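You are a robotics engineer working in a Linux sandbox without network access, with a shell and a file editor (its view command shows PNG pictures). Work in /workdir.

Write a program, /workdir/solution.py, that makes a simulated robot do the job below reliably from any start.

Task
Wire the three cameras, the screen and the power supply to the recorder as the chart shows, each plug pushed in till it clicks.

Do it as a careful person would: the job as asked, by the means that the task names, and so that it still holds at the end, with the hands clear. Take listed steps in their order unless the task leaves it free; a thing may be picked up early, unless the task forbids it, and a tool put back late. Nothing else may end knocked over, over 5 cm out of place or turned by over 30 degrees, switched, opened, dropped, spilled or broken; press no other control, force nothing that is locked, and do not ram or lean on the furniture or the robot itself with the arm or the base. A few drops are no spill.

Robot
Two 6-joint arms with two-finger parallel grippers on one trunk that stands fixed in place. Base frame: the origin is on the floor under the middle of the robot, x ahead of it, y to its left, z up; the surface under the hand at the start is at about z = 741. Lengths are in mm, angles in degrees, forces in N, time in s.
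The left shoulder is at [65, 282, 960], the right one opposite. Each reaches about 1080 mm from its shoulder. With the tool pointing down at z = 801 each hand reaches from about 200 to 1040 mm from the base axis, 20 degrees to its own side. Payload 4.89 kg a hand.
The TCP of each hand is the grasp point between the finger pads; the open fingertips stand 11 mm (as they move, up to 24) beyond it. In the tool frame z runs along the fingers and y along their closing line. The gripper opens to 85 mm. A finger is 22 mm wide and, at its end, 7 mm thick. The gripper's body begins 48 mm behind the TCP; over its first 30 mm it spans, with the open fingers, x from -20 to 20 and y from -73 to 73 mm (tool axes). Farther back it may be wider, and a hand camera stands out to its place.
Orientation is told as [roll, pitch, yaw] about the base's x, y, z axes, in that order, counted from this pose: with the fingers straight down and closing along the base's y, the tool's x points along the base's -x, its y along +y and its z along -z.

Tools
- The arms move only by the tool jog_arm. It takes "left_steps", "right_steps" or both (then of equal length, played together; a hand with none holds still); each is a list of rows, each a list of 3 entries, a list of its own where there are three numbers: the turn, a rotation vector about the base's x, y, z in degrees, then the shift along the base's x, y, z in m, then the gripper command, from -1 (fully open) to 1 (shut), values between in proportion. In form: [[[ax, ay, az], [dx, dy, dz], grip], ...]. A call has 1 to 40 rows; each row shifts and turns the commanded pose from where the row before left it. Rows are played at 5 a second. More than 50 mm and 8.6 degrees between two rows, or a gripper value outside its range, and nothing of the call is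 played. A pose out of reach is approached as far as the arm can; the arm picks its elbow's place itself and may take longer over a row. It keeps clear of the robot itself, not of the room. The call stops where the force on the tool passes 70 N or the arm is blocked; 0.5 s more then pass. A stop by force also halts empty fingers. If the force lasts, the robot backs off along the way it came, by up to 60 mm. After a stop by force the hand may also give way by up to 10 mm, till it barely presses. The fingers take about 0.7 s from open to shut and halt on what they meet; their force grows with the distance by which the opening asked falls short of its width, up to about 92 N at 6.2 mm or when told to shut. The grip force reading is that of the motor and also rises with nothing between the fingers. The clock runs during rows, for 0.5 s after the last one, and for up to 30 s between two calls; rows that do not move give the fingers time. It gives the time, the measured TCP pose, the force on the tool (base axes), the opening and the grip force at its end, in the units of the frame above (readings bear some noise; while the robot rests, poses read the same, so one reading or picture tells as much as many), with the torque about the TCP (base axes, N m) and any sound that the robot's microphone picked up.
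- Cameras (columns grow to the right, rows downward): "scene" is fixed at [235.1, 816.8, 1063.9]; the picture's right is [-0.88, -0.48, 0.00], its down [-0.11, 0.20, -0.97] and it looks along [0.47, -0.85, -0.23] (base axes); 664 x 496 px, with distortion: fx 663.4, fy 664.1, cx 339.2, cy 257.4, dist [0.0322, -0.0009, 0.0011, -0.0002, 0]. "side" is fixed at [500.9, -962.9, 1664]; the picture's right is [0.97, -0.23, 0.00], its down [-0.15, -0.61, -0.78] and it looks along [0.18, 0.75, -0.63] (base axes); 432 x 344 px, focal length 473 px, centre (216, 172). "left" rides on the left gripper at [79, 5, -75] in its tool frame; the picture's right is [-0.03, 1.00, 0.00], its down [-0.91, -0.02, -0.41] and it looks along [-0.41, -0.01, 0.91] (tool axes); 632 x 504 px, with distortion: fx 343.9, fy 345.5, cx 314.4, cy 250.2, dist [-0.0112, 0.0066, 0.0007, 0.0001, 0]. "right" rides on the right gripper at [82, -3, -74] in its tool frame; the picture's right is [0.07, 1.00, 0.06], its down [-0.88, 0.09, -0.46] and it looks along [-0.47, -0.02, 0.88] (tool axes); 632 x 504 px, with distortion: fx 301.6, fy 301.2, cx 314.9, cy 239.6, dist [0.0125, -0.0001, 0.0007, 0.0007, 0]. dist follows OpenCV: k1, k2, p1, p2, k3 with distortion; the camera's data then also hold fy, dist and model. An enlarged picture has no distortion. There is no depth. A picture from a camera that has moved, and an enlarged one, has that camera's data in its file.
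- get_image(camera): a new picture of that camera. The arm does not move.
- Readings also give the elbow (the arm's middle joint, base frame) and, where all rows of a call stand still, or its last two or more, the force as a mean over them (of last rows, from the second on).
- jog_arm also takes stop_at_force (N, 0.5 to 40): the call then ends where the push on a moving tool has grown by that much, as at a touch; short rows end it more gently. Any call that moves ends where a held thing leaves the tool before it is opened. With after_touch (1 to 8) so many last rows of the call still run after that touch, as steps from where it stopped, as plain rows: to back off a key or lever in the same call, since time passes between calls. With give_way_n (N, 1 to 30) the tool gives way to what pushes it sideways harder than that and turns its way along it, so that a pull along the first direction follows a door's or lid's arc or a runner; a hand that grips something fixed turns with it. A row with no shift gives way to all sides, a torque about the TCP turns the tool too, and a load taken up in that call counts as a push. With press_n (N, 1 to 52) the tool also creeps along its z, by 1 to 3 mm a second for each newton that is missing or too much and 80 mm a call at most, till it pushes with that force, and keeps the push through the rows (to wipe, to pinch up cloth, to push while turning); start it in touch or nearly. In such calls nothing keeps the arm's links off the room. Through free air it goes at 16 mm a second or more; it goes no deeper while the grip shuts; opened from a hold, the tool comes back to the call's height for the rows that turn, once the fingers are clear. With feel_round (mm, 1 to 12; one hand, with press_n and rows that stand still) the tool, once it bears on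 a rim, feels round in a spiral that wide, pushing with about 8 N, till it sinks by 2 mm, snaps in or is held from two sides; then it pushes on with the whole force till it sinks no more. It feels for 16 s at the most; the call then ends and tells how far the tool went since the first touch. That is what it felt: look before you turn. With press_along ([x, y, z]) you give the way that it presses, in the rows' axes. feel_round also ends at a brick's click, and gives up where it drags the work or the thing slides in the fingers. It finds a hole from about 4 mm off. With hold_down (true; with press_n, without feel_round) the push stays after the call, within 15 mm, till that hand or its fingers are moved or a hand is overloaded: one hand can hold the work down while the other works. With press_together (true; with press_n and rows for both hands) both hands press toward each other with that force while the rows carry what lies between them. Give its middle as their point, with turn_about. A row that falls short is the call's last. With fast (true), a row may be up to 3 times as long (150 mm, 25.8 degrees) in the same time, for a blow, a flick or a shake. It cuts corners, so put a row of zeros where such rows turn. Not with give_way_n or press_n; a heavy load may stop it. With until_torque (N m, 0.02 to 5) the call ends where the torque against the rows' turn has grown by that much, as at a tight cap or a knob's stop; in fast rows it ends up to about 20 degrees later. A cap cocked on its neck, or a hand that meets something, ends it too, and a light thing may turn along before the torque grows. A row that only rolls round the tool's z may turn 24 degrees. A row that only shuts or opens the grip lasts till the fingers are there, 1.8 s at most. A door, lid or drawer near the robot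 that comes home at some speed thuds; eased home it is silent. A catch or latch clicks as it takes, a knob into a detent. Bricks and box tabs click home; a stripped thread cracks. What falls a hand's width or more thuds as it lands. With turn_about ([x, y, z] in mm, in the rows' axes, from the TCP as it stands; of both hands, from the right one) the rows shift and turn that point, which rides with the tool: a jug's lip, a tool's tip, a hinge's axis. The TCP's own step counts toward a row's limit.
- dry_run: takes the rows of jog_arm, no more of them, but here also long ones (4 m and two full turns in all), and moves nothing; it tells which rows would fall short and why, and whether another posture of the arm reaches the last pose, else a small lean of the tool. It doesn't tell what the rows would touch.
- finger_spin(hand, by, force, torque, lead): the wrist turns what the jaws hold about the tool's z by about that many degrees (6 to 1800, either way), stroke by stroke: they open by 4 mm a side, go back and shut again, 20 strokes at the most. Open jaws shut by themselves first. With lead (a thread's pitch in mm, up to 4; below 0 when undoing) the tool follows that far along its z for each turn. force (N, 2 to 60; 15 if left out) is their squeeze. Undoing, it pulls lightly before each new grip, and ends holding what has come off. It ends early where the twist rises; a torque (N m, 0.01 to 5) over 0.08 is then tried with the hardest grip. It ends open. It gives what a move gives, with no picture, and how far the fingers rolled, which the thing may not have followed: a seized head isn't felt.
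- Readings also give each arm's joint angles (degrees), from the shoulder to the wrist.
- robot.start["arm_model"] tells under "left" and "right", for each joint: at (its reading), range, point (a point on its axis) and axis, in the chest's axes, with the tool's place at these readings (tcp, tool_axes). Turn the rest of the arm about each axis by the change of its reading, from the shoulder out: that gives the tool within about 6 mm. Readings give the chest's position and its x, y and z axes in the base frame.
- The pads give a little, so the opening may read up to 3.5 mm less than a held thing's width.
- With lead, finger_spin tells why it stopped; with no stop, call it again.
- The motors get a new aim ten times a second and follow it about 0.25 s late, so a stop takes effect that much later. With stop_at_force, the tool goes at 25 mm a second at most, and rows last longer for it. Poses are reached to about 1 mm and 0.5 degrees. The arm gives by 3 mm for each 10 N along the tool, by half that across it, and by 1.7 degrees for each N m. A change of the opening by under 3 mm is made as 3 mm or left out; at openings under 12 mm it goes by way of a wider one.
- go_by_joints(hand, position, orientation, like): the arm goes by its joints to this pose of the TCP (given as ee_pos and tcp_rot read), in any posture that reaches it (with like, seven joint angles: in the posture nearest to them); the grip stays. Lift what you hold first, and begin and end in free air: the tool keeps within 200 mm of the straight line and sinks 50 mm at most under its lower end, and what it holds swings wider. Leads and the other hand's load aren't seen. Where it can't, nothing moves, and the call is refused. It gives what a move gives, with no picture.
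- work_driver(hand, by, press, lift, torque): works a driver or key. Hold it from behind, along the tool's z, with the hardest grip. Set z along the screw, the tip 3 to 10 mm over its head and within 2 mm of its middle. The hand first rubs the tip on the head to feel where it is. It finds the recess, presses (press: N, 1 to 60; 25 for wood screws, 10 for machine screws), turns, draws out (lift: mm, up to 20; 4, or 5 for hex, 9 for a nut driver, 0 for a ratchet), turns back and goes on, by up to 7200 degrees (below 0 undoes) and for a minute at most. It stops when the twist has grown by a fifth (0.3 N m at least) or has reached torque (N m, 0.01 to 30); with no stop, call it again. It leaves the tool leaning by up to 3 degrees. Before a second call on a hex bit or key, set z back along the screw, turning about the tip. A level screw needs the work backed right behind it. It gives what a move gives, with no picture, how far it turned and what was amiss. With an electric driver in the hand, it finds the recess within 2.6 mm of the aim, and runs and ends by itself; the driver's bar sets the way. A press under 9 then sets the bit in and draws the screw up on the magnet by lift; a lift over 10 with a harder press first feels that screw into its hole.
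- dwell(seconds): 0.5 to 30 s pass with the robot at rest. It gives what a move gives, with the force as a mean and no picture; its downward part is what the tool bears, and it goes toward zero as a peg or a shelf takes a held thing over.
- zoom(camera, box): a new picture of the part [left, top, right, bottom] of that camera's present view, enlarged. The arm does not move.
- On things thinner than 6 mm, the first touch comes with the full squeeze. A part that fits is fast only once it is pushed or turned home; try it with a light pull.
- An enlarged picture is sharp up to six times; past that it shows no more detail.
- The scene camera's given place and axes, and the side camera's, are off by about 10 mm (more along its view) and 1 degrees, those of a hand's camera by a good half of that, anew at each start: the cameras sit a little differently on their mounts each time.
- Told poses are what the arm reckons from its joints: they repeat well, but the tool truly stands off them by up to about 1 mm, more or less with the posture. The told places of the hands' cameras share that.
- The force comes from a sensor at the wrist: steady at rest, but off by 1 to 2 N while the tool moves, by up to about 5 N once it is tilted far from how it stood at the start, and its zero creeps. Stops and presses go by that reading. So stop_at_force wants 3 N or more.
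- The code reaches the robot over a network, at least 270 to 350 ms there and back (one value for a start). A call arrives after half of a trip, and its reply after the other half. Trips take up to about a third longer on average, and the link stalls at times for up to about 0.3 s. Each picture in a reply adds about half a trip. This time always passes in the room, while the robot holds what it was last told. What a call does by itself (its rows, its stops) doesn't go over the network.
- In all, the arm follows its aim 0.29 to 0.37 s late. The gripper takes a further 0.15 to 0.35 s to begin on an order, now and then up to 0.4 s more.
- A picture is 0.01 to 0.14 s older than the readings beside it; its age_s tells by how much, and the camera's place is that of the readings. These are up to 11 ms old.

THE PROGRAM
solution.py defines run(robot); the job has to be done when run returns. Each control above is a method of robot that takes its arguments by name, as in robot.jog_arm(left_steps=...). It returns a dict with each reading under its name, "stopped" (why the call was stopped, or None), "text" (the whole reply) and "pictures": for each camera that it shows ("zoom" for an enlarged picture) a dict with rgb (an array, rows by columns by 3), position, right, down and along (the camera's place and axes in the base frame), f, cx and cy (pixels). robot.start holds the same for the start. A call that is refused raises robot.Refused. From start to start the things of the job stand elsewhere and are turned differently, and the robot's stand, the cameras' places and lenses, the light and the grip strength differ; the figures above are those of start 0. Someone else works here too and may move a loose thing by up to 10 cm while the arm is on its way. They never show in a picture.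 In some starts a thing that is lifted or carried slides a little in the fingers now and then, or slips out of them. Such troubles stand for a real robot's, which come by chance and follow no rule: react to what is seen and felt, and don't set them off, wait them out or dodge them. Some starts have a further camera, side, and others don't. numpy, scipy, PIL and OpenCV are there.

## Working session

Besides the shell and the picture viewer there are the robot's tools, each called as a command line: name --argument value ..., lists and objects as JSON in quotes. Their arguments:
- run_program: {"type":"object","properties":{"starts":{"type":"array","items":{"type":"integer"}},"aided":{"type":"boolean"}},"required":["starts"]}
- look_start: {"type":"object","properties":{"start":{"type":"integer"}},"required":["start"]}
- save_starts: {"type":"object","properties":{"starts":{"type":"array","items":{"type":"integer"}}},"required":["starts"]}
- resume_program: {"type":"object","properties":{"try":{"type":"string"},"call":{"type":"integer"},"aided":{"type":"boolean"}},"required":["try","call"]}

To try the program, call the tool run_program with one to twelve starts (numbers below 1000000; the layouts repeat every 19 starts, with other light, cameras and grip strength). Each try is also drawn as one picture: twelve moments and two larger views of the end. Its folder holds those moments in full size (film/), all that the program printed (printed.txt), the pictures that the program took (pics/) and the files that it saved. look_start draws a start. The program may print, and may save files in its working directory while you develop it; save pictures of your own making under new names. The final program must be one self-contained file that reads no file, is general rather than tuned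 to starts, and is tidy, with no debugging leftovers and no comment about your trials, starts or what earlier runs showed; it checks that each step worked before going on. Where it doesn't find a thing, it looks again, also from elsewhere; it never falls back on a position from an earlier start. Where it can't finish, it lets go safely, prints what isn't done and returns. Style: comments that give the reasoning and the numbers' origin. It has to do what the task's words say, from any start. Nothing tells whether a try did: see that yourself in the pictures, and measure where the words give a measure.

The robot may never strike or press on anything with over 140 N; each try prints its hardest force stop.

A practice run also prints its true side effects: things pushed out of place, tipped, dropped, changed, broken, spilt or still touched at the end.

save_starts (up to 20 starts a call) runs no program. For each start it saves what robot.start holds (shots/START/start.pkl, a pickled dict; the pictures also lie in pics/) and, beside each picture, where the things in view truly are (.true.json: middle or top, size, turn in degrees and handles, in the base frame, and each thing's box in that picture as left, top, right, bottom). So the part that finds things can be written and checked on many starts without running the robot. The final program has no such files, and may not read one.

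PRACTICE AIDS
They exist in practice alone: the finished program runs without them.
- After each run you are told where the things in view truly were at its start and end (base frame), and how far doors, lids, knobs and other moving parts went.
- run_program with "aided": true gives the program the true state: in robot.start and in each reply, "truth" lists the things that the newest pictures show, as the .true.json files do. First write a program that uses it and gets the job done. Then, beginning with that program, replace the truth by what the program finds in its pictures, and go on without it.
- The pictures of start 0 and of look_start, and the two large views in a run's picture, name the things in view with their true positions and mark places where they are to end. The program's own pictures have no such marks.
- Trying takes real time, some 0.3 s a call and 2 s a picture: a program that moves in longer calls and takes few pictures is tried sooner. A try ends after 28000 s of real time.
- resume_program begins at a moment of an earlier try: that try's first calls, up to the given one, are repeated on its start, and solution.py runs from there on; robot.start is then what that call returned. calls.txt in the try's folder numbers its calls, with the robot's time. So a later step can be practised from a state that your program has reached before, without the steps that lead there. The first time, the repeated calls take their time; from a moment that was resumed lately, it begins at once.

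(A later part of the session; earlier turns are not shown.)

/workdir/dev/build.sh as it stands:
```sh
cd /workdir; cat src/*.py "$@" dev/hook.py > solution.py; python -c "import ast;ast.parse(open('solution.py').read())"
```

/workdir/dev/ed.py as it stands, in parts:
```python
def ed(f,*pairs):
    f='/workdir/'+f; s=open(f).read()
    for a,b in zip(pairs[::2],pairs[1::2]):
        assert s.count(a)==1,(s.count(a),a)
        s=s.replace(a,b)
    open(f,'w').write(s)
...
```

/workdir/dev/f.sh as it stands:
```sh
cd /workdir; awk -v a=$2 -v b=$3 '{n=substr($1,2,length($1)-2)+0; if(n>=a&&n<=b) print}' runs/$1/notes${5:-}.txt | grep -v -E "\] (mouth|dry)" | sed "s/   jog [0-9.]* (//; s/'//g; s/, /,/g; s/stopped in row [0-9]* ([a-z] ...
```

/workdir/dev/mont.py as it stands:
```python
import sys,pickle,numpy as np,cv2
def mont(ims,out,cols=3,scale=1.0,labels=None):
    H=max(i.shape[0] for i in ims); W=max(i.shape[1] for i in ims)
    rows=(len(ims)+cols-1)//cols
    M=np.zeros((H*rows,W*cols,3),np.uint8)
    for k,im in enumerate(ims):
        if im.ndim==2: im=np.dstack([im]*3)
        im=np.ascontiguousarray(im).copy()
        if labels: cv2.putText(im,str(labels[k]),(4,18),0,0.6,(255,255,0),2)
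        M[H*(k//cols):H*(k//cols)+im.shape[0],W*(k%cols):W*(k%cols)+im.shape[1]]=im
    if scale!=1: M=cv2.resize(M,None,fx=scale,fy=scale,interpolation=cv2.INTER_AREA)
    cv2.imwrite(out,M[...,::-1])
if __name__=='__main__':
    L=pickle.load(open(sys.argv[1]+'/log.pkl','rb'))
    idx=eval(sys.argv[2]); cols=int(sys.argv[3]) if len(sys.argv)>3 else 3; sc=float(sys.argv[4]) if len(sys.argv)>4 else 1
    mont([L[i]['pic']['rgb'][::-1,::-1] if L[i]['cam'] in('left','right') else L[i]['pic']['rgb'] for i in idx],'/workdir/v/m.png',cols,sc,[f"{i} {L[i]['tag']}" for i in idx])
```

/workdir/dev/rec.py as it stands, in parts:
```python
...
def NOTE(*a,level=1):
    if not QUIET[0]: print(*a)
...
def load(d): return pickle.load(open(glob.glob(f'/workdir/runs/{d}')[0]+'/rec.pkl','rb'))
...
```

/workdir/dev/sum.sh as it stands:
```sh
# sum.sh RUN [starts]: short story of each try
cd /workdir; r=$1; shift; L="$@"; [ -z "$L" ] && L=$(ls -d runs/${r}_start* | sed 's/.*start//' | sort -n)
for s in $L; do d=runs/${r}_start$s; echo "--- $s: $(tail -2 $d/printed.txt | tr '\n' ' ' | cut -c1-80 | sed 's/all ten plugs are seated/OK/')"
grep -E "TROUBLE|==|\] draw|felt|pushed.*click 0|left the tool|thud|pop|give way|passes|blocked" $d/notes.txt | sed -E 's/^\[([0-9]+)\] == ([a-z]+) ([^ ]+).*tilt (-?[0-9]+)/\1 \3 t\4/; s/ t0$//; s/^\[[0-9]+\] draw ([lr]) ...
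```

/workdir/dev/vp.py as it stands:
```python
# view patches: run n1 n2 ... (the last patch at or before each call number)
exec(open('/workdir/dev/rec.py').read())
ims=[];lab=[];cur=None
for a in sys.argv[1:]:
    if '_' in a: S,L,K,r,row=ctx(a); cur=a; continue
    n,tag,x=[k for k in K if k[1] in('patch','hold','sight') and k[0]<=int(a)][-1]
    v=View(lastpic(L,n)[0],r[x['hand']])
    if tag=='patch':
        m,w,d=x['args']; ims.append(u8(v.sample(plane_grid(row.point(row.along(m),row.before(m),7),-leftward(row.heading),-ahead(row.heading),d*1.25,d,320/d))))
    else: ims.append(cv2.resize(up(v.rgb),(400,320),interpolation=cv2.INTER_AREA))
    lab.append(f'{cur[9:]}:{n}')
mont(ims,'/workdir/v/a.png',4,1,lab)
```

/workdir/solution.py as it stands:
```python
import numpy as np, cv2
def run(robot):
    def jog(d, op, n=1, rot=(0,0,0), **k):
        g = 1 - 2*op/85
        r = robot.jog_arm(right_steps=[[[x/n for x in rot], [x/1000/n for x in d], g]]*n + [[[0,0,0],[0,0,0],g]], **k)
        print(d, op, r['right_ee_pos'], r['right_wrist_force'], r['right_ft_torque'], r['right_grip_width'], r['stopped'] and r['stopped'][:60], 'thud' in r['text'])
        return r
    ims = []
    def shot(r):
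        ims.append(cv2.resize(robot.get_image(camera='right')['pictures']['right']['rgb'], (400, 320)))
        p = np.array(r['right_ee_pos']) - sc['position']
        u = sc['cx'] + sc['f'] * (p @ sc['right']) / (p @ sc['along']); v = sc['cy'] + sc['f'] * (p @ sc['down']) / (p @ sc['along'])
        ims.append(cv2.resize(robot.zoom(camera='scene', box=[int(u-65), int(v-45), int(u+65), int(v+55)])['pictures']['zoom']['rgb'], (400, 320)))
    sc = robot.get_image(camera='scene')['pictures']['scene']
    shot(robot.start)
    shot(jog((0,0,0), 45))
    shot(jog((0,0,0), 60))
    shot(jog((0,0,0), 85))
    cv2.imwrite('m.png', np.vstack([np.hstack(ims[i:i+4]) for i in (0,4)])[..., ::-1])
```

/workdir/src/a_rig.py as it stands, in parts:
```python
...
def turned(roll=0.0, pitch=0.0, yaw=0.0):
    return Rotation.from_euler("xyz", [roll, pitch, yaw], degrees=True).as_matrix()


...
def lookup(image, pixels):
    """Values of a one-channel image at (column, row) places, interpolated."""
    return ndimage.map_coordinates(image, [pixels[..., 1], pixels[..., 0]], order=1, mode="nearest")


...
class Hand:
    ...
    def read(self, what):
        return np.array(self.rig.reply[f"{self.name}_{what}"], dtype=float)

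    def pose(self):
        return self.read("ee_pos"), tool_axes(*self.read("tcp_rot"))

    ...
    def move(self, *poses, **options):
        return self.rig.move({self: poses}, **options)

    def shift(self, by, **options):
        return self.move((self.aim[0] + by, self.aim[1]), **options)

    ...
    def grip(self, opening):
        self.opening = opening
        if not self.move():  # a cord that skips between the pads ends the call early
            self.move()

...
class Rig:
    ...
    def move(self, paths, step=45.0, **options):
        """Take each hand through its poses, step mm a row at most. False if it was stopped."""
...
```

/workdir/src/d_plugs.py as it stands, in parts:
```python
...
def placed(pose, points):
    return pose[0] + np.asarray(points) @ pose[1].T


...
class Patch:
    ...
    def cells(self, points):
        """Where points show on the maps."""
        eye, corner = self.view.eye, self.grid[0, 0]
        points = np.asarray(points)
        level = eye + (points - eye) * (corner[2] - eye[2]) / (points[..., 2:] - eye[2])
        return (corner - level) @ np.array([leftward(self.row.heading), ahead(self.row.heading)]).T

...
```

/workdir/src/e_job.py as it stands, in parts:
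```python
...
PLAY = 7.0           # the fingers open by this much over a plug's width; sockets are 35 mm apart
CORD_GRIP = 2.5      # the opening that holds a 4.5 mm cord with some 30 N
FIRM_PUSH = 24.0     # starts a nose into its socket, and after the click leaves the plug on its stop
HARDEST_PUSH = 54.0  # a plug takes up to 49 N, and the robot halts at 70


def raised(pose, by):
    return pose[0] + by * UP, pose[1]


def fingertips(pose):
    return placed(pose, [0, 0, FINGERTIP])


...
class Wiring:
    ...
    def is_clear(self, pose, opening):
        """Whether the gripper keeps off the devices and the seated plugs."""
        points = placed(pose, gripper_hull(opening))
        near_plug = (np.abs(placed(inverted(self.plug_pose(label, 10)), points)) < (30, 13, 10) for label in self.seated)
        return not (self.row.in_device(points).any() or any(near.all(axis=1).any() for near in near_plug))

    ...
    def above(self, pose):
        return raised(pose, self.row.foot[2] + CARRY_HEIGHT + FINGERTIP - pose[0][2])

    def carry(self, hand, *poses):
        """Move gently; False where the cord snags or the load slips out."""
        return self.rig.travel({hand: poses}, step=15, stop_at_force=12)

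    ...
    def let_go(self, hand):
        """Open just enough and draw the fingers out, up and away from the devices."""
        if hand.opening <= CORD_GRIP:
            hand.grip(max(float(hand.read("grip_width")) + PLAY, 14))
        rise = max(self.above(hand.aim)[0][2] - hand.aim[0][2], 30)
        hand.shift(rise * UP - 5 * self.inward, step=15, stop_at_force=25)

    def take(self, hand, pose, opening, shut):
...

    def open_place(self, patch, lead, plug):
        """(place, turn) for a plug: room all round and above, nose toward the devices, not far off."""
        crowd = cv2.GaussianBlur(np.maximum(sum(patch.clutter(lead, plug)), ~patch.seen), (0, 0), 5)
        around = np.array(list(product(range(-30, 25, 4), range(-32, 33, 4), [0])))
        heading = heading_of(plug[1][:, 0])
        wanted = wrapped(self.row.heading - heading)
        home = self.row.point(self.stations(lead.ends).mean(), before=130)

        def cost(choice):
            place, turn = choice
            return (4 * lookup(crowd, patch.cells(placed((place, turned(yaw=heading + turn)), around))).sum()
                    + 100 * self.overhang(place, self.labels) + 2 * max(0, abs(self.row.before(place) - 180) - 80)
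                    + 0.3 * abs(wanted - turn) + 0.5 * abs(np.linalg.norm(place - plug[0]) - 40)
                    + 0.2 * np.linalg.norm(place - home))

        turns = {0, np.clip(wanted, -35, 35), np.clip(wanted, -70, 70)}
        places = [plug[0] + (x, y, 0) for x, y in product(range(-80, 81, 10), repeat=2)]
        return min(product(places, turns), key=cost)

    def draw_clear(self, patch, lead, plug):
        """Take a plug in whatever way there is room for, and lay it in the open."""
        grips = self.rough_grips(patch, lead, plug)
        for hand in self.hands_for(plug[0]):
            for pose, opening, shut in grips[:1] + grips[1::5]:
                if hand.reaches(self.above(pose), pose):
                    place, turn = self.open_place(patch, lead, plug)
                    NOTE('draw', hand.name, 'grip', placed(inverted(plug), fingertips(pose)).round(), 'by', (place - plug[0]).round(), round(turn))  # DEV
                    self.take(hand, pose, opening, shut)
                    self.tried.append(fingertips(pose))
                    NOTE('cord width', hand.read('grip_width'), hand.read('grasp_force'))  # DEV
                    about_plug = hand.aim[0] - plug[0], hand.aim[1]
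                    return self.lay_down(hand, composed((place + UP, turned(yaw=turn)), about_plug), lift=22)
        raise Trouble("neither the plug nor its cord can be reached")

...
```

View /workdir/runs/016_start49/m.png

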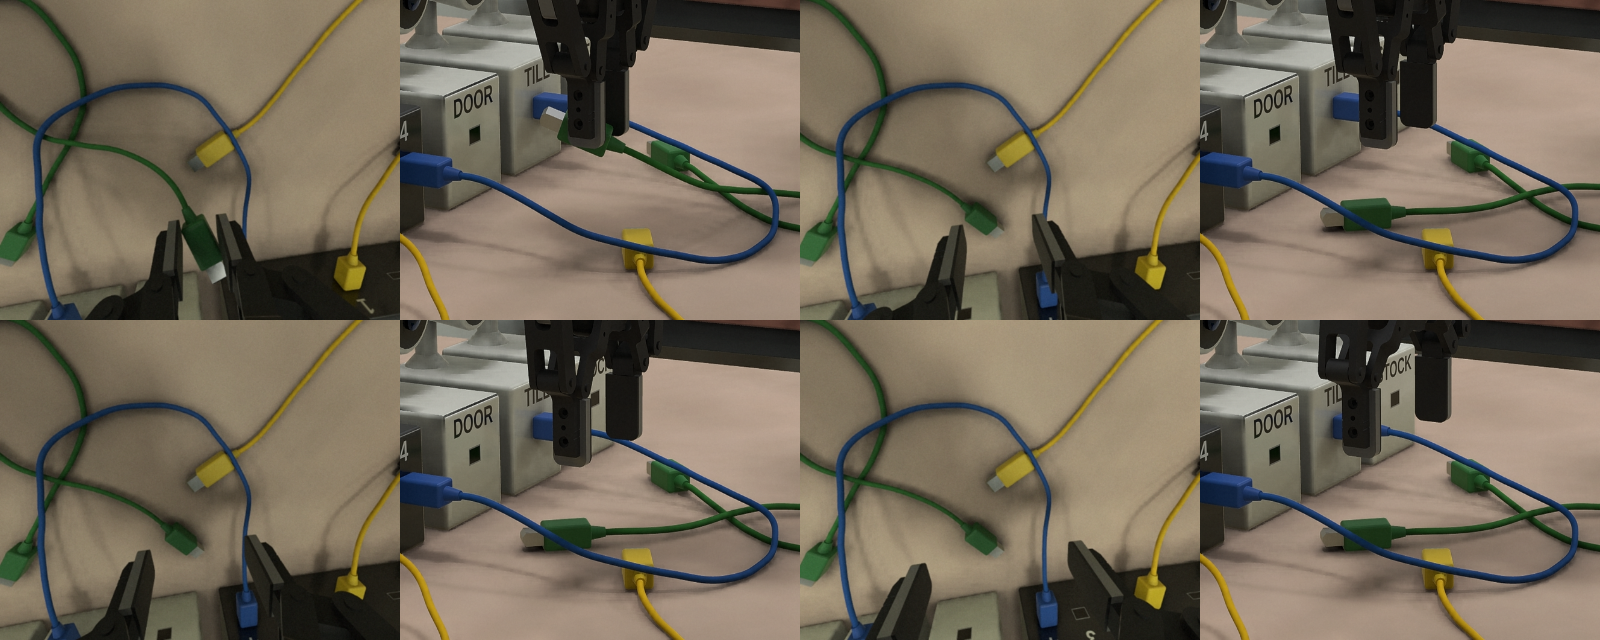

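```bash
cd /workdir && cat src/b_row.py src/c_chart.py
```

```text
# ---------------------------------------------------------------- reading words

def ink_columns(ink):
    """A word cropped to its ink and scaled to one height, as a list of softened columns."""
    rows, columns = np.nonzero(ink)
    word = ink[rows.min():rows.max() + 1, columns.min():columns.max() + 1].astype(np.float32)
    width = max(round(24 * word.shape[1] / word.shape[0]), 2)
    return cv2.GaussianBlur(cv2.resize(word, (width, 24), interpolation=cv2.INTER_AREA), (0, 0), 1.0).T


@lru_cache(maxsize=None)
def printed(word):
    """The word in bold sans-serif capitals, like those of the labels."""
    sheet = Image.new("L", (1000, 130))
    pen, font = ImageDraw.Draw(sheet), ImageFont.load_default(90)
    pen.text((15, 100), word, fill=255, font=font, anchor="ls", stroke_width=2)
    if "1" in word:  # the labels' 1 stands on a foot, which this font's lacks
        left = 15 + font.getlength(word[:word.index("1")])
        pen.rectangle([left + 8, 92, left + 50, 101], fill=255)
    return ink_columns(np.array(sheet) > 127)


def mismatch(seen, model):
    """Mean squared difference of two words after the best stretching, as fonts differ in widths."""
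    costs = ((seen[:, None] - model[None]) ** 2).mean(axis=2)
    stretch = 0.02  # small against the 0.3 of two unlike columns
    total = np.concatenate([[0.0], np.full(len(model), np.inf)])
    for cost in costs:
        entered = np.minimum(total[:-1] + 2 * cost, total[1:] + cost + stretch)
        run = np.cumsum(cost + stretch)
        total = np.concatenate([[np.inf], np.minimum.accumulate(entered - run) + run])
    return total[-1] / (len(seen) + len(model))


def read_word(ink, words):
    """Which of the words the ink shows; None if it is like none of them."""
    if not ink.any():
        return None
    seen = ink_columns(ink)
    cost, word = min((mismatch(seen, printed(word)), word) for word in words)
    NOTE('word', sorted((round(float(mismatch(seen, printed(w))), 3), w) for w in words)[:2], level=2)  # DEV
    return word if cost < 0.06 else None


def read_label(view, row, socket, words):
    """The label of a socket: letters 8 to 12 mm tall, up to 56 wide, centred 21 mm above it."""
    scale = 6
    grid = row.front_grid(socket + 21 * UP, 66, 19, scale)
    grey = cv2.GaussianBlur(view.sample(grid).min(axis=2), (0, 0), 1.0)
    middle = grey.shape[1] // 2
    core = grey[3 * scale:-3 * scale, middle - 15 * scale:middle + 15 * scale]
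    ground = np.median(grey[-2 * scale:, middle - 20 * scale:middle + 20 * scale])
    contrast = max(np.percentile(core, [2, 98]) - ground, key=abs)
    if abs(contrast) < 0.15 * ground:
        return None
    count, parts, stats, _ = cv2.connectedComponentsWithStats(((grey - ground) / contrast > 0.5).astype(np.uint8))
    letters = [k for k in range(1, count) if 6 * scale < stats[k, 3] < 15 * scale]
    # Grow the word from the middle: a space is 5 mm wide, the next label over 12 mm away.
    reach, word = 0, []
    for k in sorted(letters, key=lambda k: abs(stats[k, 0] + stats[k, 2] / 2 - middle)):
        offset = abs(stats[k, 0] + stats[k, 2] / 2 - middle)
        if offset - stats[k, 2] / 2 < reach + 8 * scale:
            reach = max(reach, offset + stats[k, 2] / 2)
            word.append(k)
    return read_word(np.isin(parts, word), words)


# ---------------------------------------------------------------- the row of devices

@dataclass
class Row:
    """The line on the table along which the devices' fronts stand."""
    foot: np.ndarray  # a point of it, near the middle of the row
    heading: float    # the way that the plugs go in
    sockets: dict = None  # {label: middle of its mouth}

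    def before(self, points):
        """How far points lie in front of the devices."""
        return (self.foot - points) @ ahead(self.heading)

    def along(self, points):
        return (points - self.foot) @ leftward(self.heading)

    def point(self, along, before=0.0, height=0.0):
        return self.foot + along * leftward(self.heading) - before * ahead(self.heading) + height * UP

    def front_grid(self, middle, width, height, scale):
        return plane_grid(middle, -leftward(self.heading), -UP, width, height, scale)

    def over_table(self, points):
        """The strip in which leads can lie: the table ends 335 mm before the row and 640 to each side."""
        before = self.before(points)
        return (before > -50) & (before < 345) & (np.abs(self.along(points)) < 640)

    def in_device(self, points):
        """Whether points lie within 3 mm of a device.

        The cases are 72 mm tall and reach 36 to each side of a socket (the screen's foot 50);
        the cameras' heads and the screen rise to 220, from 25 mm behind the fronts on.
        """
        along, before, height = self.along(points), self.before(points), points[..., 2] - self.foot[2]
        beside = np.min([np.abs(along - self.along(place)) - (50 if label == "SCREEN" else 36)
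                         for label, place in self.sockets.items()], axis=0)
        return np.where(height < 75, (beside < 3) & (before < 3), (beside < 60) & (before < -22) & (height < 223))


def foot_lines(view, grid, seen, scale):
    """(length, Row) of straight edges where bright table ends at a deep dark block."""
    grey = cv2.medianBlur(view.sample(grid).mean(axis=2).astype(np.uint8), 5).astype(np.float32) + 5
    # The grid's rows run away from the robot. The recorder and the screen's foot are at
    # most half as bright as the table, and unlike a black plug they stay dark for 80 mm.
    gap, depth = int(6 * scale), int(80 * scale)
    behind = np.median([np.roll(np.where(seen, grey, 255), -k, axis=0) for k in range(gap, depth)], axis=0)
    front = np.roll(np.where(seen, grey, 0), gap, axis=0)
    fall = -np.gradient(grey, axis=0)
    edge = np.maximum(behind, np.roll(grey, -gap, axis=0)) < 0.7 * front
    edge &= fall == ndimage.maximum_filter1d(fall, 4 * gap, axis=0)
    edge[:gap] = edge[-depth:] = False
    points, lines = grid[edge], []
    while len(points) > 100 * scale and len(lines) < 3:
        best = []
        for heading in np.arange(-35.0, 35.0, 0.5):
            reach = points @ ahead(heading)
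            near = np.abs(reach[:, None] - reach[None, :]) < 3
            best = max(best, near[near.sum(axis=1).argmax()], key=np.sum)
        if best.sum() < 100 * scale:
            break
        slope = np.polyfit(points[best, 1], points[best, 0], 1)[0]
        lines.append((best.sum() / scale, Row(points[best].mean(axis=0), heading_of([1.0, -slope]))))
        points = points[~best]
    return lines


def row_guesses(rig):
    """Likely rows as seen from above, the best first, from one viewpoint after another."""
    scale = 0.5
    grid = plane_grid(np.array([830.0, 0.0, TABLE_HEIGHT]), leftward(0), ahead(0), 1400, 700, scale)
    for x, y, z in ((580, 170, 1130), (680, 260, 1180), (540, 220, 1200)):
        rig.travel({hand: [(np.array([x, y * hand.side, z], float), tool_axes(pitch=-24))] for hand in rig.hands})
        lines = []
        for hand in rig.hands:
            view = hand.look()
            lines += foot_lines(view, grid, view.shows(grid) & hand.past_fingers(grid), scale)
        # The table's far edge can look the same, so a line loses weight the farther back it lies.
        NOTE('lines', [(n, r.foot.round(), round(r.heading, 1)) for n, r in lines])  # DEV
        for _, row in sorted(lines, key=lambda line: line[1].foot[0] - line[0])[:2]:
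            yield row


def mouth_outline(kind):
    """Points and outward normals on the four sides of a socket's mouth, in picture axes."""
    points, normals = [], []
    for quarter in range(4):
        spread = np.linspace(-0.8, 0.8, 12)
        angles = (quarter + spread / 2 * kind.round) * np.pi / 2
        normal = np.stack([np.cos(angles), np.sin(angles)], axis=1)
        sideways = 0 if kind.round else spread[:, None] * normal[:, ::-1]
        points.append((normal + sideways) * kind.mouth / 2)
        normals.append(normal)
    return np.array(points), np.array(normals)


def find_mouths(view, row, middle, width, height, kind):
    """Middles of the sockets of a kind in a window on the devices' fronts, the clearest first.

    A mouth mirrors whatever lies before it, but it is always darker than its metal frame.
    """
    scale = 8
    grid = row.front_grid(middle, width, height, scale)
    grey = cv2.GaussianBlur(view.sample(grid).mean(axis=2), (0, 0), 1.3)
    down, right = np.gradient(np.log(grey + 10) * scale)
    points, normals = mouth_outline(kind)
    score = view.shows(grid, 2).astype(np.float32)
    for side, slope in zip(points, (right, down, -right, -down)):
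        # A frame's edge brightens by 50 % a mm or more, grain by under 10 %. The dilation
        # allows for the few percent that the scale is off before calibration.
        edge = cv2.dilate(np.clip((slope - 0.1) / 0.2, 0, 1).astype(np.float32), np.ones((5, 5)))
        score *= np.mean([np.roll(edge, -np.round(p * scale).astype(int), (1, 0)) for p in side], axis=0)
    score = cv2.GaussianBlur(score, (0, 0), 1.0)
    points, normals, found = points.reshape(-1, 2), normals.reshape(-1, 2), []
    steps = np.arange(-7, 7.1, 0.25)
    while score.max() > 0.45:
        spot = np.unravel_index(score.argmax(), score.shape)
        peak = score.max()  # DEV
        cv2.circle(score, (int(spot[1]), int(spot[0])), 5 * scale, 0, -1)
        profiles = lookup(grey, spot[::-1] + points[:, None] * scale + steps[:, None] * normals[:, None])
        offsets = steps[ndimage.gaussian_filter1d(profiles, 3, axis=1, order=1).argmax(axis=1)] / scale
        terms = np.hstack([normals, normals ** 2])  # the outline may shift and grow
        fit = least_squares(lambda x: terms @ x - offsets, np.zeros(4), loss="soft_l1", f_scale=0.1)
        NOTE('mouth', kind.mouth, grid[spot].round(1), round(float(peak), 2), fit.x.round(2), np.median(np.abs(fit.fun)).round(3), level=2)  # DEV
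        if np.median(np.abs(fit.fun)) < 0.15:
            place = grid[spot] - fit.x[0] * leftward(row.heading) - fit.x[1] * UP
            # A mouth that looks too wide is that much nearer than the window.
            found.append(view.eye + (place - view.eye) / (1 + 2 * fit.x[2] / kind.mouth[0]))
    return found


def scan_fronts(hand, row, station, sockets):
    """Add {label: (place, view)} of the sockets within 250 mm of a station along the row."""
    for offset in (-200, -100, 0, 100, 200):
        middle = row.point(station + offset, height=SOCKET_HEIGHT)
        view = hand.look(row.front_grid(middle + 10 * UP, 170, 80, 0.1))
        if view is None:
            continue
        # Before calibration the fronts' distance may be off by a tenth.
        for reach, kind in product((1.0, 0.92, 1.08), KINDS):
            for place in find_mouths(view, row, view.eye + reach * (middle - view.eye), 126, 56, kind):
                if all(np.linalg.norm(place - known) > 15 for known, _ in sockets.values()):
                    label = read_label(view, row, place, kind.labels)
                    if label:
                        sockets.setdefault(label, (place, view))


def find_sockets(rig):
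    """Yields a row and, for each hand, the sockets that its camera has seen there."""
    for attempt, row in enumerate(row_guesses(rig)):
        seen = {hand: {} for hand in rig.hands}
        axes = tool_axes(pitch=-32 - 3 * (attempt % 3), yaw=row.heading)
        for station in (200, -200, 380, -380, 20, -20):
            hand = rig.left if station > 0 else rig.right
            rig.bring(hand, hand.viewpoint(row.point(station, height=SOCKET_HEIGHT), 340, axes))
            scan_fronts(hand, row, station, seen[hand])
            NOTE('scan', station, list(seen[hand]))  # DEV
            labels = {*seen[rig.left], *seen[rig.right]}
            complete = labels == set(KIND_OF_SOCKET) and min(map(len, seen.values())) >= 3
            if complete:
                yield row, seen
            if complete or not labels:
                break


def adjust(sightings, places):
    """Bundle adjustment: the mount's error and the places that fit (label, view, pixel) best."""
    labels = list(places)
    start = np.concatenate([np.zeros(6)] + [places[label] for label in labels])
    # Sightings are good to 0.1 mm. Weak priors keep it solvable from few views: the mount is
    # off by some 6 mm and 0.6 degrees, and the sockets are within 4 mm of one level line.
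    weights = 0.1 / np.array([6.0] * 3 + [0.6] * 3 + [15.0] * 3 * len(labels))

    def misses(x):
        spots = x[6:].reshape(-1, 3)
        deep, along, high = (spots - spots.mean(axis=0)).T
        out = []
        for label, picture, pixel in sightings:
            view, place = View(picture, x[:6]), spots[labels.index(label)]
            out.append((view.project(place) - pixel) * np.linalg.norm(place - view.eye) / picture["f"])
        off_line = np.append(high, deep - along * (deep @ along) / (along @ along))
        return np.concatenate(out + [(x - start) * weights, off_line * 0.1 / 4])

    fit = least_squares(misses, least_squares(misses, start).x, loss="cauchy", f_scale=0.3)
    miss = np.percentile(np.abs(fit.fun[:2 * len(sightings)]), 80)
    return fit.x[:6], dict(zip(labels, fit.x[6:].reshape(-1, 3))), miss


def calibrate(hand, row, sockets):
    """Find the camera's true mount from views of some scanned sockets. The places that are now exact.

    The mount shows only when the hand turns, so the views differ about all three axes.
    """
    sightings = [(label, view.picture, view.project(place)) for label, (place, view) in sockets.items()]
    hand.mount_error, places, _ = adjust(sightings, {label: place for label, (place, _) in sockets.items()})
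    views = ((300, 0, -35, 0), (300, 0, -50, 0), (290, 20, -35, 0), (290, 0, -32, 28), (340, 0, -18, 0),
             (290, 0, -32, -28), (290, -20, -35, 0), (320, 12, -42, -15), (320, -12, -42, 15))
    for count, (distance, roll, pitch, yaw) in enumerate(views, 1):
        middle = (np.min(list(places.values()), axis=0) + np.max(list(places.values()), axis=0)) / 2
        axes = tool_axes(roll, pitch, row.heading + yaw)
        hand.rig.bring(hand, hand.viewpoint(middle, distance, axes, slant=min(52 + pitch, 22)))
        for label, place in places.items():
            window = (50, 40) if count < 4 else (32, 24)
            view = hand.look(row.front_grid(place, *window, 0.5)) if hand.past_fingers(place) else None
            found = find_mouths(view, row, place, *window, KIND_OF_SOCKET[label]) if view else []
            if found:
                nearest = min(found, key=lambda mouth: np.linalg.norm(mouth - place))
                sightings.append((label, view.picture, view.project(nearest)))
        hand.mount_error, places, miss = adjust(sightings, places)
        sure = {label: place for label, place in places.items() if sum(label == seen[0] for seen in sightings) > 3}
        NOTE('calib', hand.name, count, hand.mount_error.round(2), round(miss, 3), [sum(label == sighting[0] for sighting in sightings) for label in places])  # DEV
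        if miss < 0.4 and (count >= 7 and len(sure) == len(places) or count == len(views) and len(sure) >= 3):
            return sure
    hand.mount_error = np.zeros(6)
    return {}


def measure_row(rig):
    """The row with all its sockets, good to a fraction of a millimetre."""
    sockets = {}
    for row, seen in find_sockets(rig):
        for hand in (rig.right, rig.left):
            # The seven on its own side fit into a hand's picture.
            own = sorted(seen[hand].items(), key=lambda socket: -hand.side * socket[1][0][1])
            own = own[:7] + [socket for socket in own[7:] if socket[0] not in seen[rig.other(hand)]]
            sockets.update(calibrate(hand, row, dict(own)))
        if len(sockets) == len(KIND_OF_SOCKET) and all(hand.mount_error.any() for hand in rig.hands):
            places = np.array(list(sockets.values()))
            slope = np.polyfit(places[:, 1], places[:, 0], 1)[0]
            return Row(places.mean(axis=0) - SOCKET_HEIGHT * UP, heading_of([1.0, -slope]), sockets)
    raise Trouble("the devices' sockets were not all found")


# ---------------------------------------------------------------- the chart

# For each colour: its hue, the hue's spread, and the saturation of an even mix with the table's tan.
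COLOURS = {"red": (0, 22, 0.38), "yellow": (53, 22, 0.42), "green": (128, 36, 0.24), "blue": (220, 26, 0.27)}
CHART_NAMES = {"SCREEN": "SCREEN", "POWER": "POWER", "VIDEO": "VIDEO", "12 V": "12 V",
               **{f"{label} CAMERA": label for label in ("DOOR", "TILL", "STOCK")},
               **{f"INPUT {label}": label for label in "1234"}}


@dataclass(frozen=True)
class Lead:
    colour: str
    ends: tuple  # the labels of its two sockets

    @property
    def kind(self):
        return KIND_OF_SOCKET[self.ends[0]]


def colour_masks(balanced):
    """{colour: mask} of a picture that is scaled so that its ground is 1 and greys are grey.

    Shadows on the table share the yellow lead's hue but are duller; the black lead has 0.4 of
    the table's brightness and none of its tan.
    """
    hue, saturation, value = cv2.split(cv2.cvtColor(balanced.astype(np.float32), cv2.COLOR_RGB2HSV))
    masks = {colour: (np.abs(wrapped(hue - middle)) < spread) & (saturation > least) & (saturation * value > 0.11)
             for colour, (middle, spread, least) in COLOURS.items()}
    masks["yellow"] &= saturation * value > 0.36
    masks["black"] = (value < 0.56) & (saturation * value < 0.09)
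    return masks


def chart_grid(row, middle, width, height, scale):
    """A grid on the chart, which leans back by about 30 degrees."""
    return plane_grid(middle, -leftward(row.heading), turned(pitch=30, yaw=row.heading) @ -UP, width, height, scale)


def chart_bars(view, grid):
    """(colour, left end, right end) of the bars, about 150 by 6 mm, that stand for the leads."""
    rgb = view.sample(grid)
    paper = cv2.medianBlur(rgb.astype(np.uint8), 61) + 1.0
    for colour, mask in colour_masks(cv2.blur(rgb / paper, (5, 1))).items():
        bars = cv2.morphologyEx((mask & view.shows(grid)).astype(np.uint8), cv2.MORPH_OPEN, np.ones((3, 41)))
        _, _, stats, middles = cv2.connectedComponentsWithStats(bars)
        for (left, _, width, height, _), (_, level) in zip(stats[1:], middles[1:]):
            if 100 < width < 220 and height < 16:
                yield colour, grid[round(level), left], grid[round(level), left + width - 1]


def read_box(view, grid):
    """The socket that a box of the chart names."""
    grey = cv2.GaussianBlur(view.sample(grid).mean(axis=2), (0, 0), 0.7)
    ink = grey < np.percentile(grey, [3, 80]).mean()
    count, parts, stats, _ = cv2.connectedComponentsWithStats(ink.astype(np.uint8))
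    tall = [k for k in range(1, count) if 0.25 < stats[k, 3] / len(ink) < 0.85
            and stats[k, 4] > 4.5 * stats[k, 3] and k not in parts[:, [0, -1]]]  # no hairline, no bar's end
    if not tall:
        return None
    # Capitals share their top and height, unlike the pieces of the box's outline.
    usual = np.median(np.repeat(stats[tall, 1:4:2], stats[tall, 4], axis=0), axis=0)
    letters = [k for k in tall if np.abs(stats[k, 1:4:2] - usual).max() < 0.08 * len(ink)]
    label = CHART_NAMES.get(read_word(np.isin(parts, letters), CHART_NAMES))
    if label and label.isdigit():  # the number is too small a part of the whole to be told there
        return read_word(parts == max(letters, key=lambda k: stats[k, 0]), "1234")
    return label


def read_chart(rig, row):
    """The five leads. The chart stands on a shelf behind the devices."""
    leads = {}
    for hand, along, distance in ((rig.right, -60, 520), (rig.left, 20, 520), (rig.right, -100, 470),
                                  (rig.right, -260, 540), (rig.left, 220, 540)):
        middle = row.point(along, before=-290, height=260)
        rig.bring(hand, hand.viewpoint(middle, distance, tool_axes(pitch=-50, yaw=row.heading), slant=22))
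        grid = chart_grid(row, middle, 600, 400, 1)
        for colour, left, right in chart_bars(hand.look(grid) or hand.look(), grid):
            ends, length = [], np.linalg.norm(right - left)
            for box in (left - 0.42 * (right - left), right + 0.38 * (right - left)):
                box_grid = chart_grid(row, box + 0.03 * length * UP, 0.9 * length, 0.18 * length, 4)
                view = hand.look(box_grid)
                ends.append(view and read_box(view, box_grid))
            NOTE('bar', colour, ends)  # DEV
            if all(ends) and KIND_OF_SOCKET[ends[0]] == KIND_OF_SOCKET[ends[1]]:
                leads[colour] = Lead(colour, tuple(ends))
        if len({label for lead in leads.values() for label in lead.ends}) == 10:
            return list(leads.values())
    raise Trouble("the chart could not be read")
```

```bash
cd /workdir && sh dev/f.sh 014_start10 455 480 170 2 | grep -v "plug [ybg]"; sh dev/f.sh 014_start10 535 632 170 | head -40; python dev/vp.py 014_start10 460 468 476 539 600 632 014_start51 411 414
```

```text
[455]l,[661.8,184.7,1177.0],[0.3,0.0,-7.0],F,[0.6,0.5,-0.1],w,27.7) []
[456] plug red [0.48] [846.  303.4 749.7] -4.7
[456] plug red [0.82] [776.1 126.4 749.7] -30.9
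[456] plug red [0.48] [846.  303.4 749.7] -4.7
[456] plug red [0.82] [776.1 126.4 749.7] -30.9
[459]l,[830.3,283.3,1016.8],[4.2,0.0,-6.8],F,[0.2,0.6,0.6],w,27.7) []
[460] plug red [0.56] [840.1 295.6 749.7] -6.6
[460] == red POWER left [840. 296. 750.] -7 off [6.1,0.3,-34.3,0.0,0.0,-0.6] crowd False clear True tilt 0
[462]l,[828.5,298.0,828.3],[0.3,-19.9,-7.0],F,[0.6,1.0,1.0],w,19.4) []
[463]l,[828.4,298.2,770.2],[0.3,-19.9,-7.0],F,[0.3,0.7,1.4],w,19.4) []
[464]l,[828.3,297.0,770.3],[0.3,-19.8,-7.2],F,[0.5,-2.5,0.9],w,13.0) []
[464] width 13.0 short [-0.7  0.2 -0.4]
[465]l,[827.8,297.1,771.9],[0.2,-19.6,-7.2],F,[-0.7,-1.1,0.4],w,13.0) [: guard]
[466]l,[827.7,297.1,772.3],[0.1,-19.5,-7.1],F,[-1.2,-1.1,-1.9],w,13.0) [: guard]
[467]l,[827.8,297.0,771.9],[0.4,-20.1,-7.0],F,[-2.3,-2.7,0.5],w,13.0) []
[468]l,[827.8,297.0,771.9],[0.5,-20.2,-7.1],F,[0.9,0.9,0.2],w,20.2) []
[469]l,[823.5,299.4,829.4],[0.5,-20.2,-7.1],F,[0.5,1.0,0.1],w,20.2) []
[469] TROUBLE the plug did not go into POWER
[471]l,[666.8,214.2,1177.6],[-3.8,-0.5,-6.2],F,[0.3,0.6,0.0],w,20.2) []
[472] plug red [0.47] [847.4 300.7 749.7] -6.4
[472] plug red [0.77] [776.8 125.8 749.7] -32.1
[472] plug red [0.47] [847.4 300.7 749.7] -6.4
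[472] plug red [0.77] [776.8 125.8 749.7] -32.1
[475]l,[835.8,299.0,1017.9],[0.3,-0.5,-6.3],F,[0.6,0.1,0.7],w,20.2) []
[476] plug red [0.63] [838.2 293.7 749.7] -8.4
[476] == red POWER left [838. 294. 750.] -8 off [5.5,-1.5,-35.3,0.0,2.0,-1.4] crowd False clear True tilt 0
[478]l,[827.9,295.9,830.0],[0.0,-20.5,-8.2],F,[0.6,0.9,0.6],w,20.2) []
[479]l,[828.1,295.8,771.3],[0.0,-20.5,-8.1],F,[-0.1,0.6,1.3],w,20.2) []
[480]l,[828.3,296.6,770.8],[-0.1,-20.5,-8.0],F,[0.6,3.5,1.0],w,13.3) []
[480] width 13.3 short [1.2 1.2 0.1]
[539] == red POWER left [839. 297. 750.] -5 off [5.5,1.0,-38.3,0.0,9.0,1.4] crowd False clear True tilt 0
[543] width 16.9 short [ 0.5 -1.3 -1.3]
[545] TROUBLE the fingers did not close on the plug
[552] == red POWER left [838. 293. 750.] -4 off [5.5,-1.3,-39.3,0.0,11.0,1.7] crowd False clear True tilt 0
[556] width 16.6 short [ 0.4  0.3 -1. ]
[558] TROUBLE the fingers did not close on the plug
[562] in socket 4 0.79 [-0.3 -0.2  0. ]
[565] in socket TILL 0.98 [ 0.1 -0.2  0. ]
[568] in socket DOOR 0.96 [-0.1  0.   0. ]
[571] in socket 1 0.87 [ 0.1 -0.5  0. ]
[574] in socket 3 0.83 [-0.1 -0.4  0. ]
[577] in socket STOCK 0.97 [ 0.8 -0.4  0. ]
[581] in socket SCREEN 0.61 [-0.3 -0.7  0. ]
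[585] in socket VIDEO 0.7 [-0.1 -0.6  0. ]
[589] in socket 12 V 0.0 [-10.9  -2.    0. ]
[592] in socket 12 V 0.0 [-12.1  -1.6   0. ]
[595] in socket POWER 0.95 [-5.6 -2.6  0. ]
[599] width 13.3 short [-0.1 -0.3 -1.9]
[601] entered [ 4.4 -0.3 -0.1] [-5.   0.9 -0.1]
[611] pushed [-55.    8.8   5. ] click 0
[622] pushed [-51.1   8.9   3.2] click 1
[632] == red 12 V left [778. 126. 750.] -33 off [-0.6,-1.7,-0.3,0.0,0.0,0.9] crowd False clear False tilt 0
```

View /workdir/v/a.png

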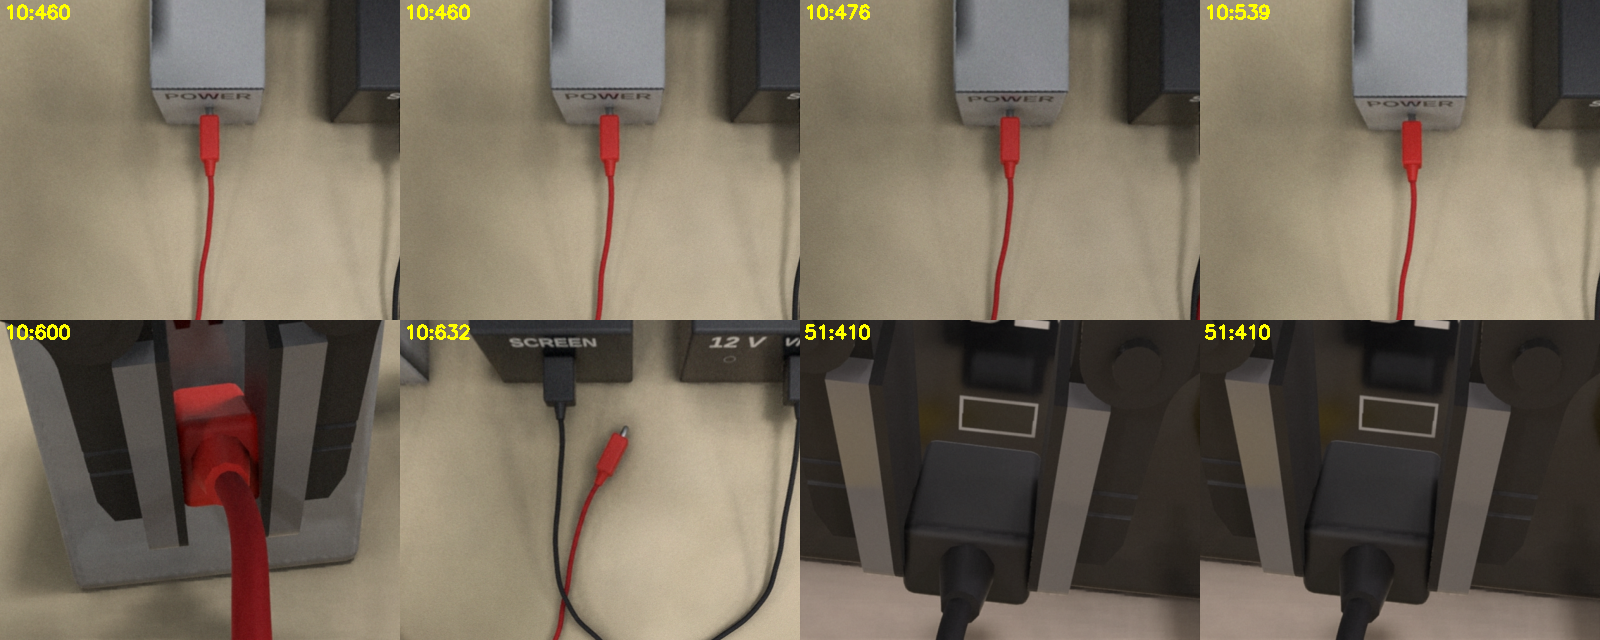

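```bash
cd /workdir && cat dev/ed.py && python - <<'EOF'
exec(open('dev/ed.py').read())
f='src/e_job.py'
ed(f,'''        """Open just enough and draw the fingers out, up and away from the devices."""
        if hand.opening <= CORD_GRIP:
            hand.grip(max(float(hand.read("grip_width")) + PLAY, 14))
        rise = max(self.above(hand.aim)[0][2] - hand.aim[0][2], 30)
        hand.shift(rise * UP - 5 * self.inward, step=15, stop_at_force=25)
''','''        """Open just enough, then take the fingers up and away with nothing clinging to them."""
        if hand.opening <= CORD_GRIP:
            hand.grip(max(float(hand.read("grip_width")) + PLAY, 14))
        narrow = hand.opening
        hand.shift(12 * UP - 5 * self.inward, stop_at_force=25)
        # A plug that its cord twists wedges between the pads, so they open wide as soon as there is room.
        for _ in range(4):
            if self.is_clear(hand.aim, WIDE):
                hand.grip(WIDE)
                break
            hand.shift(15 * UP, stop_at_force=SNAG)
        # A taut cord rides up on the fingers, and falls off when they give way to it.
        low = self.above(hand.aim)
        for _ in range(5):
            hand.move(low, stop_at_force=SNAG)
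            hand.opening = narrow
            if hand.move(raised(low, 170), stop_at_force=SNAG):  # higher than a seated lead's loop reaches
                return
            pull = hand.load()[0] * (1, 1, 0)
            NOTE('caught', pull)  # DEV
            yielded = low[0] + 40 * pull / max(np.linalg.norm(pull), 2), low[1]
            low = yielded if self.is_clear(yielded, narrow) else low
''')
ed(f,'''CORD_GRIP = 2.5      # the opening that holds a 4.5 mm cord with some 30 N
''','''CORD_GRIP = 2.5      # the opening that holds a 4.5 mm cord with some 30 N
WIDE = 60.0          # the opening in which a plug, 53 mm from nose to boot, can turn freely
SNAG = 7.0           # a slack cord pulls with under 3 N, and the sensor errs by 2 on the move
''')
ed(f,"step=15, stop_at_force=12)","step=15, stop_at_force=SNAG)")
ed(f,'''    def open_place(self, patch, lead, plug):
        """(place, turn) for a plug: room all round and above, nose toward the devices, not far off."""
''','''    def open_place(self, patch, lead, plug, tips):
        """(place, turn) for a plug: room all round and above, nose toward the devices, not far off.

        On their way there, the fingertips should not push a cord ahead of them.
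        """
''')
ed(f,'''            place, turn = choice
            return (4 * lookup(crowd, patch.cells(placed((place, turned(yaw=heading + turn)), around))).sum()
''','''            place, turn = choice
            way = np.linspace(tips, placed((place, turned(yaw=turn)), tips - plug[0]), 20)
            return (4 * lookup(crowd, patch.cells(placed((place, turned(yaw=heading + turn)), around))).sum()
                    + 12 * lookup(crowd, patch.cells(way)).mean() * np.linalg.norm(way[-1] - tips)
''')
ed(f,"self.open_place(patch, lead, plug)\n","self.open_place(patch, lead, plug, fingertips(pose))\n")
EOF
sh dev/build.sh; grep -n "guard" runs/013_start*/notes.txt | awk -F'[][]' '{print $1}' | sort | uniq -c; python - <<'EOF'
exec(open('/workdir/dev/rec.py').read())
# largest load seen during carries in ordinary tries
out=[]
for d in sorted(glob.glob('/workdir/runs/01[23]_start*')):
    try: S,L,K=pickle.load(open(d+'/rec.pkl','rb'))
    except Exception: continue
    for n,(name,kw,c) in enumerate(L,1):
        if name=='jog_arm' and kw.get('stop_at_force') in (12,25):
            h=[k[:-6] for k in kw if k.endswith('_steps')][0]
            out.append((round(float(np.linalg.norm(c[h+'_wrist_force'])),1),kw['stop_at_force'],d[-11:],n,bool(c['stopped'])))
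print(len(out),sorted(out)[::-1][:12]); print([o for o in out if o[-1]])
EOF
```

```text
def ed(f,*pairs):
    f='/workdir/'+f; s=open(f).read()
    for a,b in zip(pairs[::2],pairs[1::2]):
        assert s.count(a)==1,(s.count(a),a)
        s=s.replace(a,b)
    open(f,'w').write(s)
def between(f,a,b,new):
    f='/workdir/'+f; s=open(f).read(); assert s.count(a)==1,(s.count(a),a); i=s.index(a); j=s.index(b,i) if b else len(s)
    open(f,'w').write(s[:i]+new+s[j:])
      1 runs/013_start14/notes.txt:43:
      1 runs/013_start14/notes.txt:47:
      1 runs/013_start14/notes.txt:57:
      1 runs/013_start14/notes.txt:65:
      1 runs/013_start14/notes.txt:77:
      1 runs/013_start40/notes.txt:56:
      1 runs/013_start40/notes.txt:71:
      1 runs/013_start40/notes.txt:84:
      1 runs/013_start42/notes.txt:26:
      1 runs/013_start42/notes.txt:43:
      1 runs/013_start42/notes.txt:59:
      1 runs/013_start42/notes.txt:74:
      1 runs/013_start42/notes.txt:92:
      1 runs/013_start44/notes.txt:52:
      1 runs/013_start44/notes.txt:60:
      1 runs/013_start55/notes.txt:51:
      1 runs/013_start55/notes.txt:84:
      1 runs/013_start56/notes.txt:44:
      1 runs/013_start56/notes.txt:56:
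      1 runs/013_start7/notes.txt:33:
      1 runs/013_start7/notes.txt:67:
627 [(4.7, 12, '012_start53', 254, False), (2.8, 12, '012_start41', 353, False), (2.6, 25, '012_start41', 222, False), (2.5, 25, '013_start44', 274, False), (2.5, 12, '012_start41', 408, False), (2.4, 25, '013_start40', 206, False), (2.4, 25, '/012_start1', 428, False), (2.4, 12, '012_start55', 678, False), (2.4, 12, '012_start55', 573, False), (2.3, 25, '012_start56', 634, False), (2.3, 25, '012_start55', 576, False), (2.3, 25, '012_start41', 366, False)]
[(1.2, 12, '012_start56', 603, True)]
```

```bash
cd /workdir && python - <<'EOF'
exec(open('dev/ed.py').read())
f='src/e_job.py'
ed(f,'''        low = self.above(hand.aim)
        for _ in range(5):''','''        low = max(hand.aim, self.above(hand.aim), key=lambda pose: pose[0][2])
        for _ in range(5):''')
EOF
sed -i 's/|give way|passes|blocked"/|give way|passed its|caught|blocked"/; s/(left the tool|thud|pop|blocked)/(left the tool|thud|pop|passed its limit at [0-9]+|blocked)/' dev/sum.sh; sh dev/build.sh
```

```text
(no output)
```

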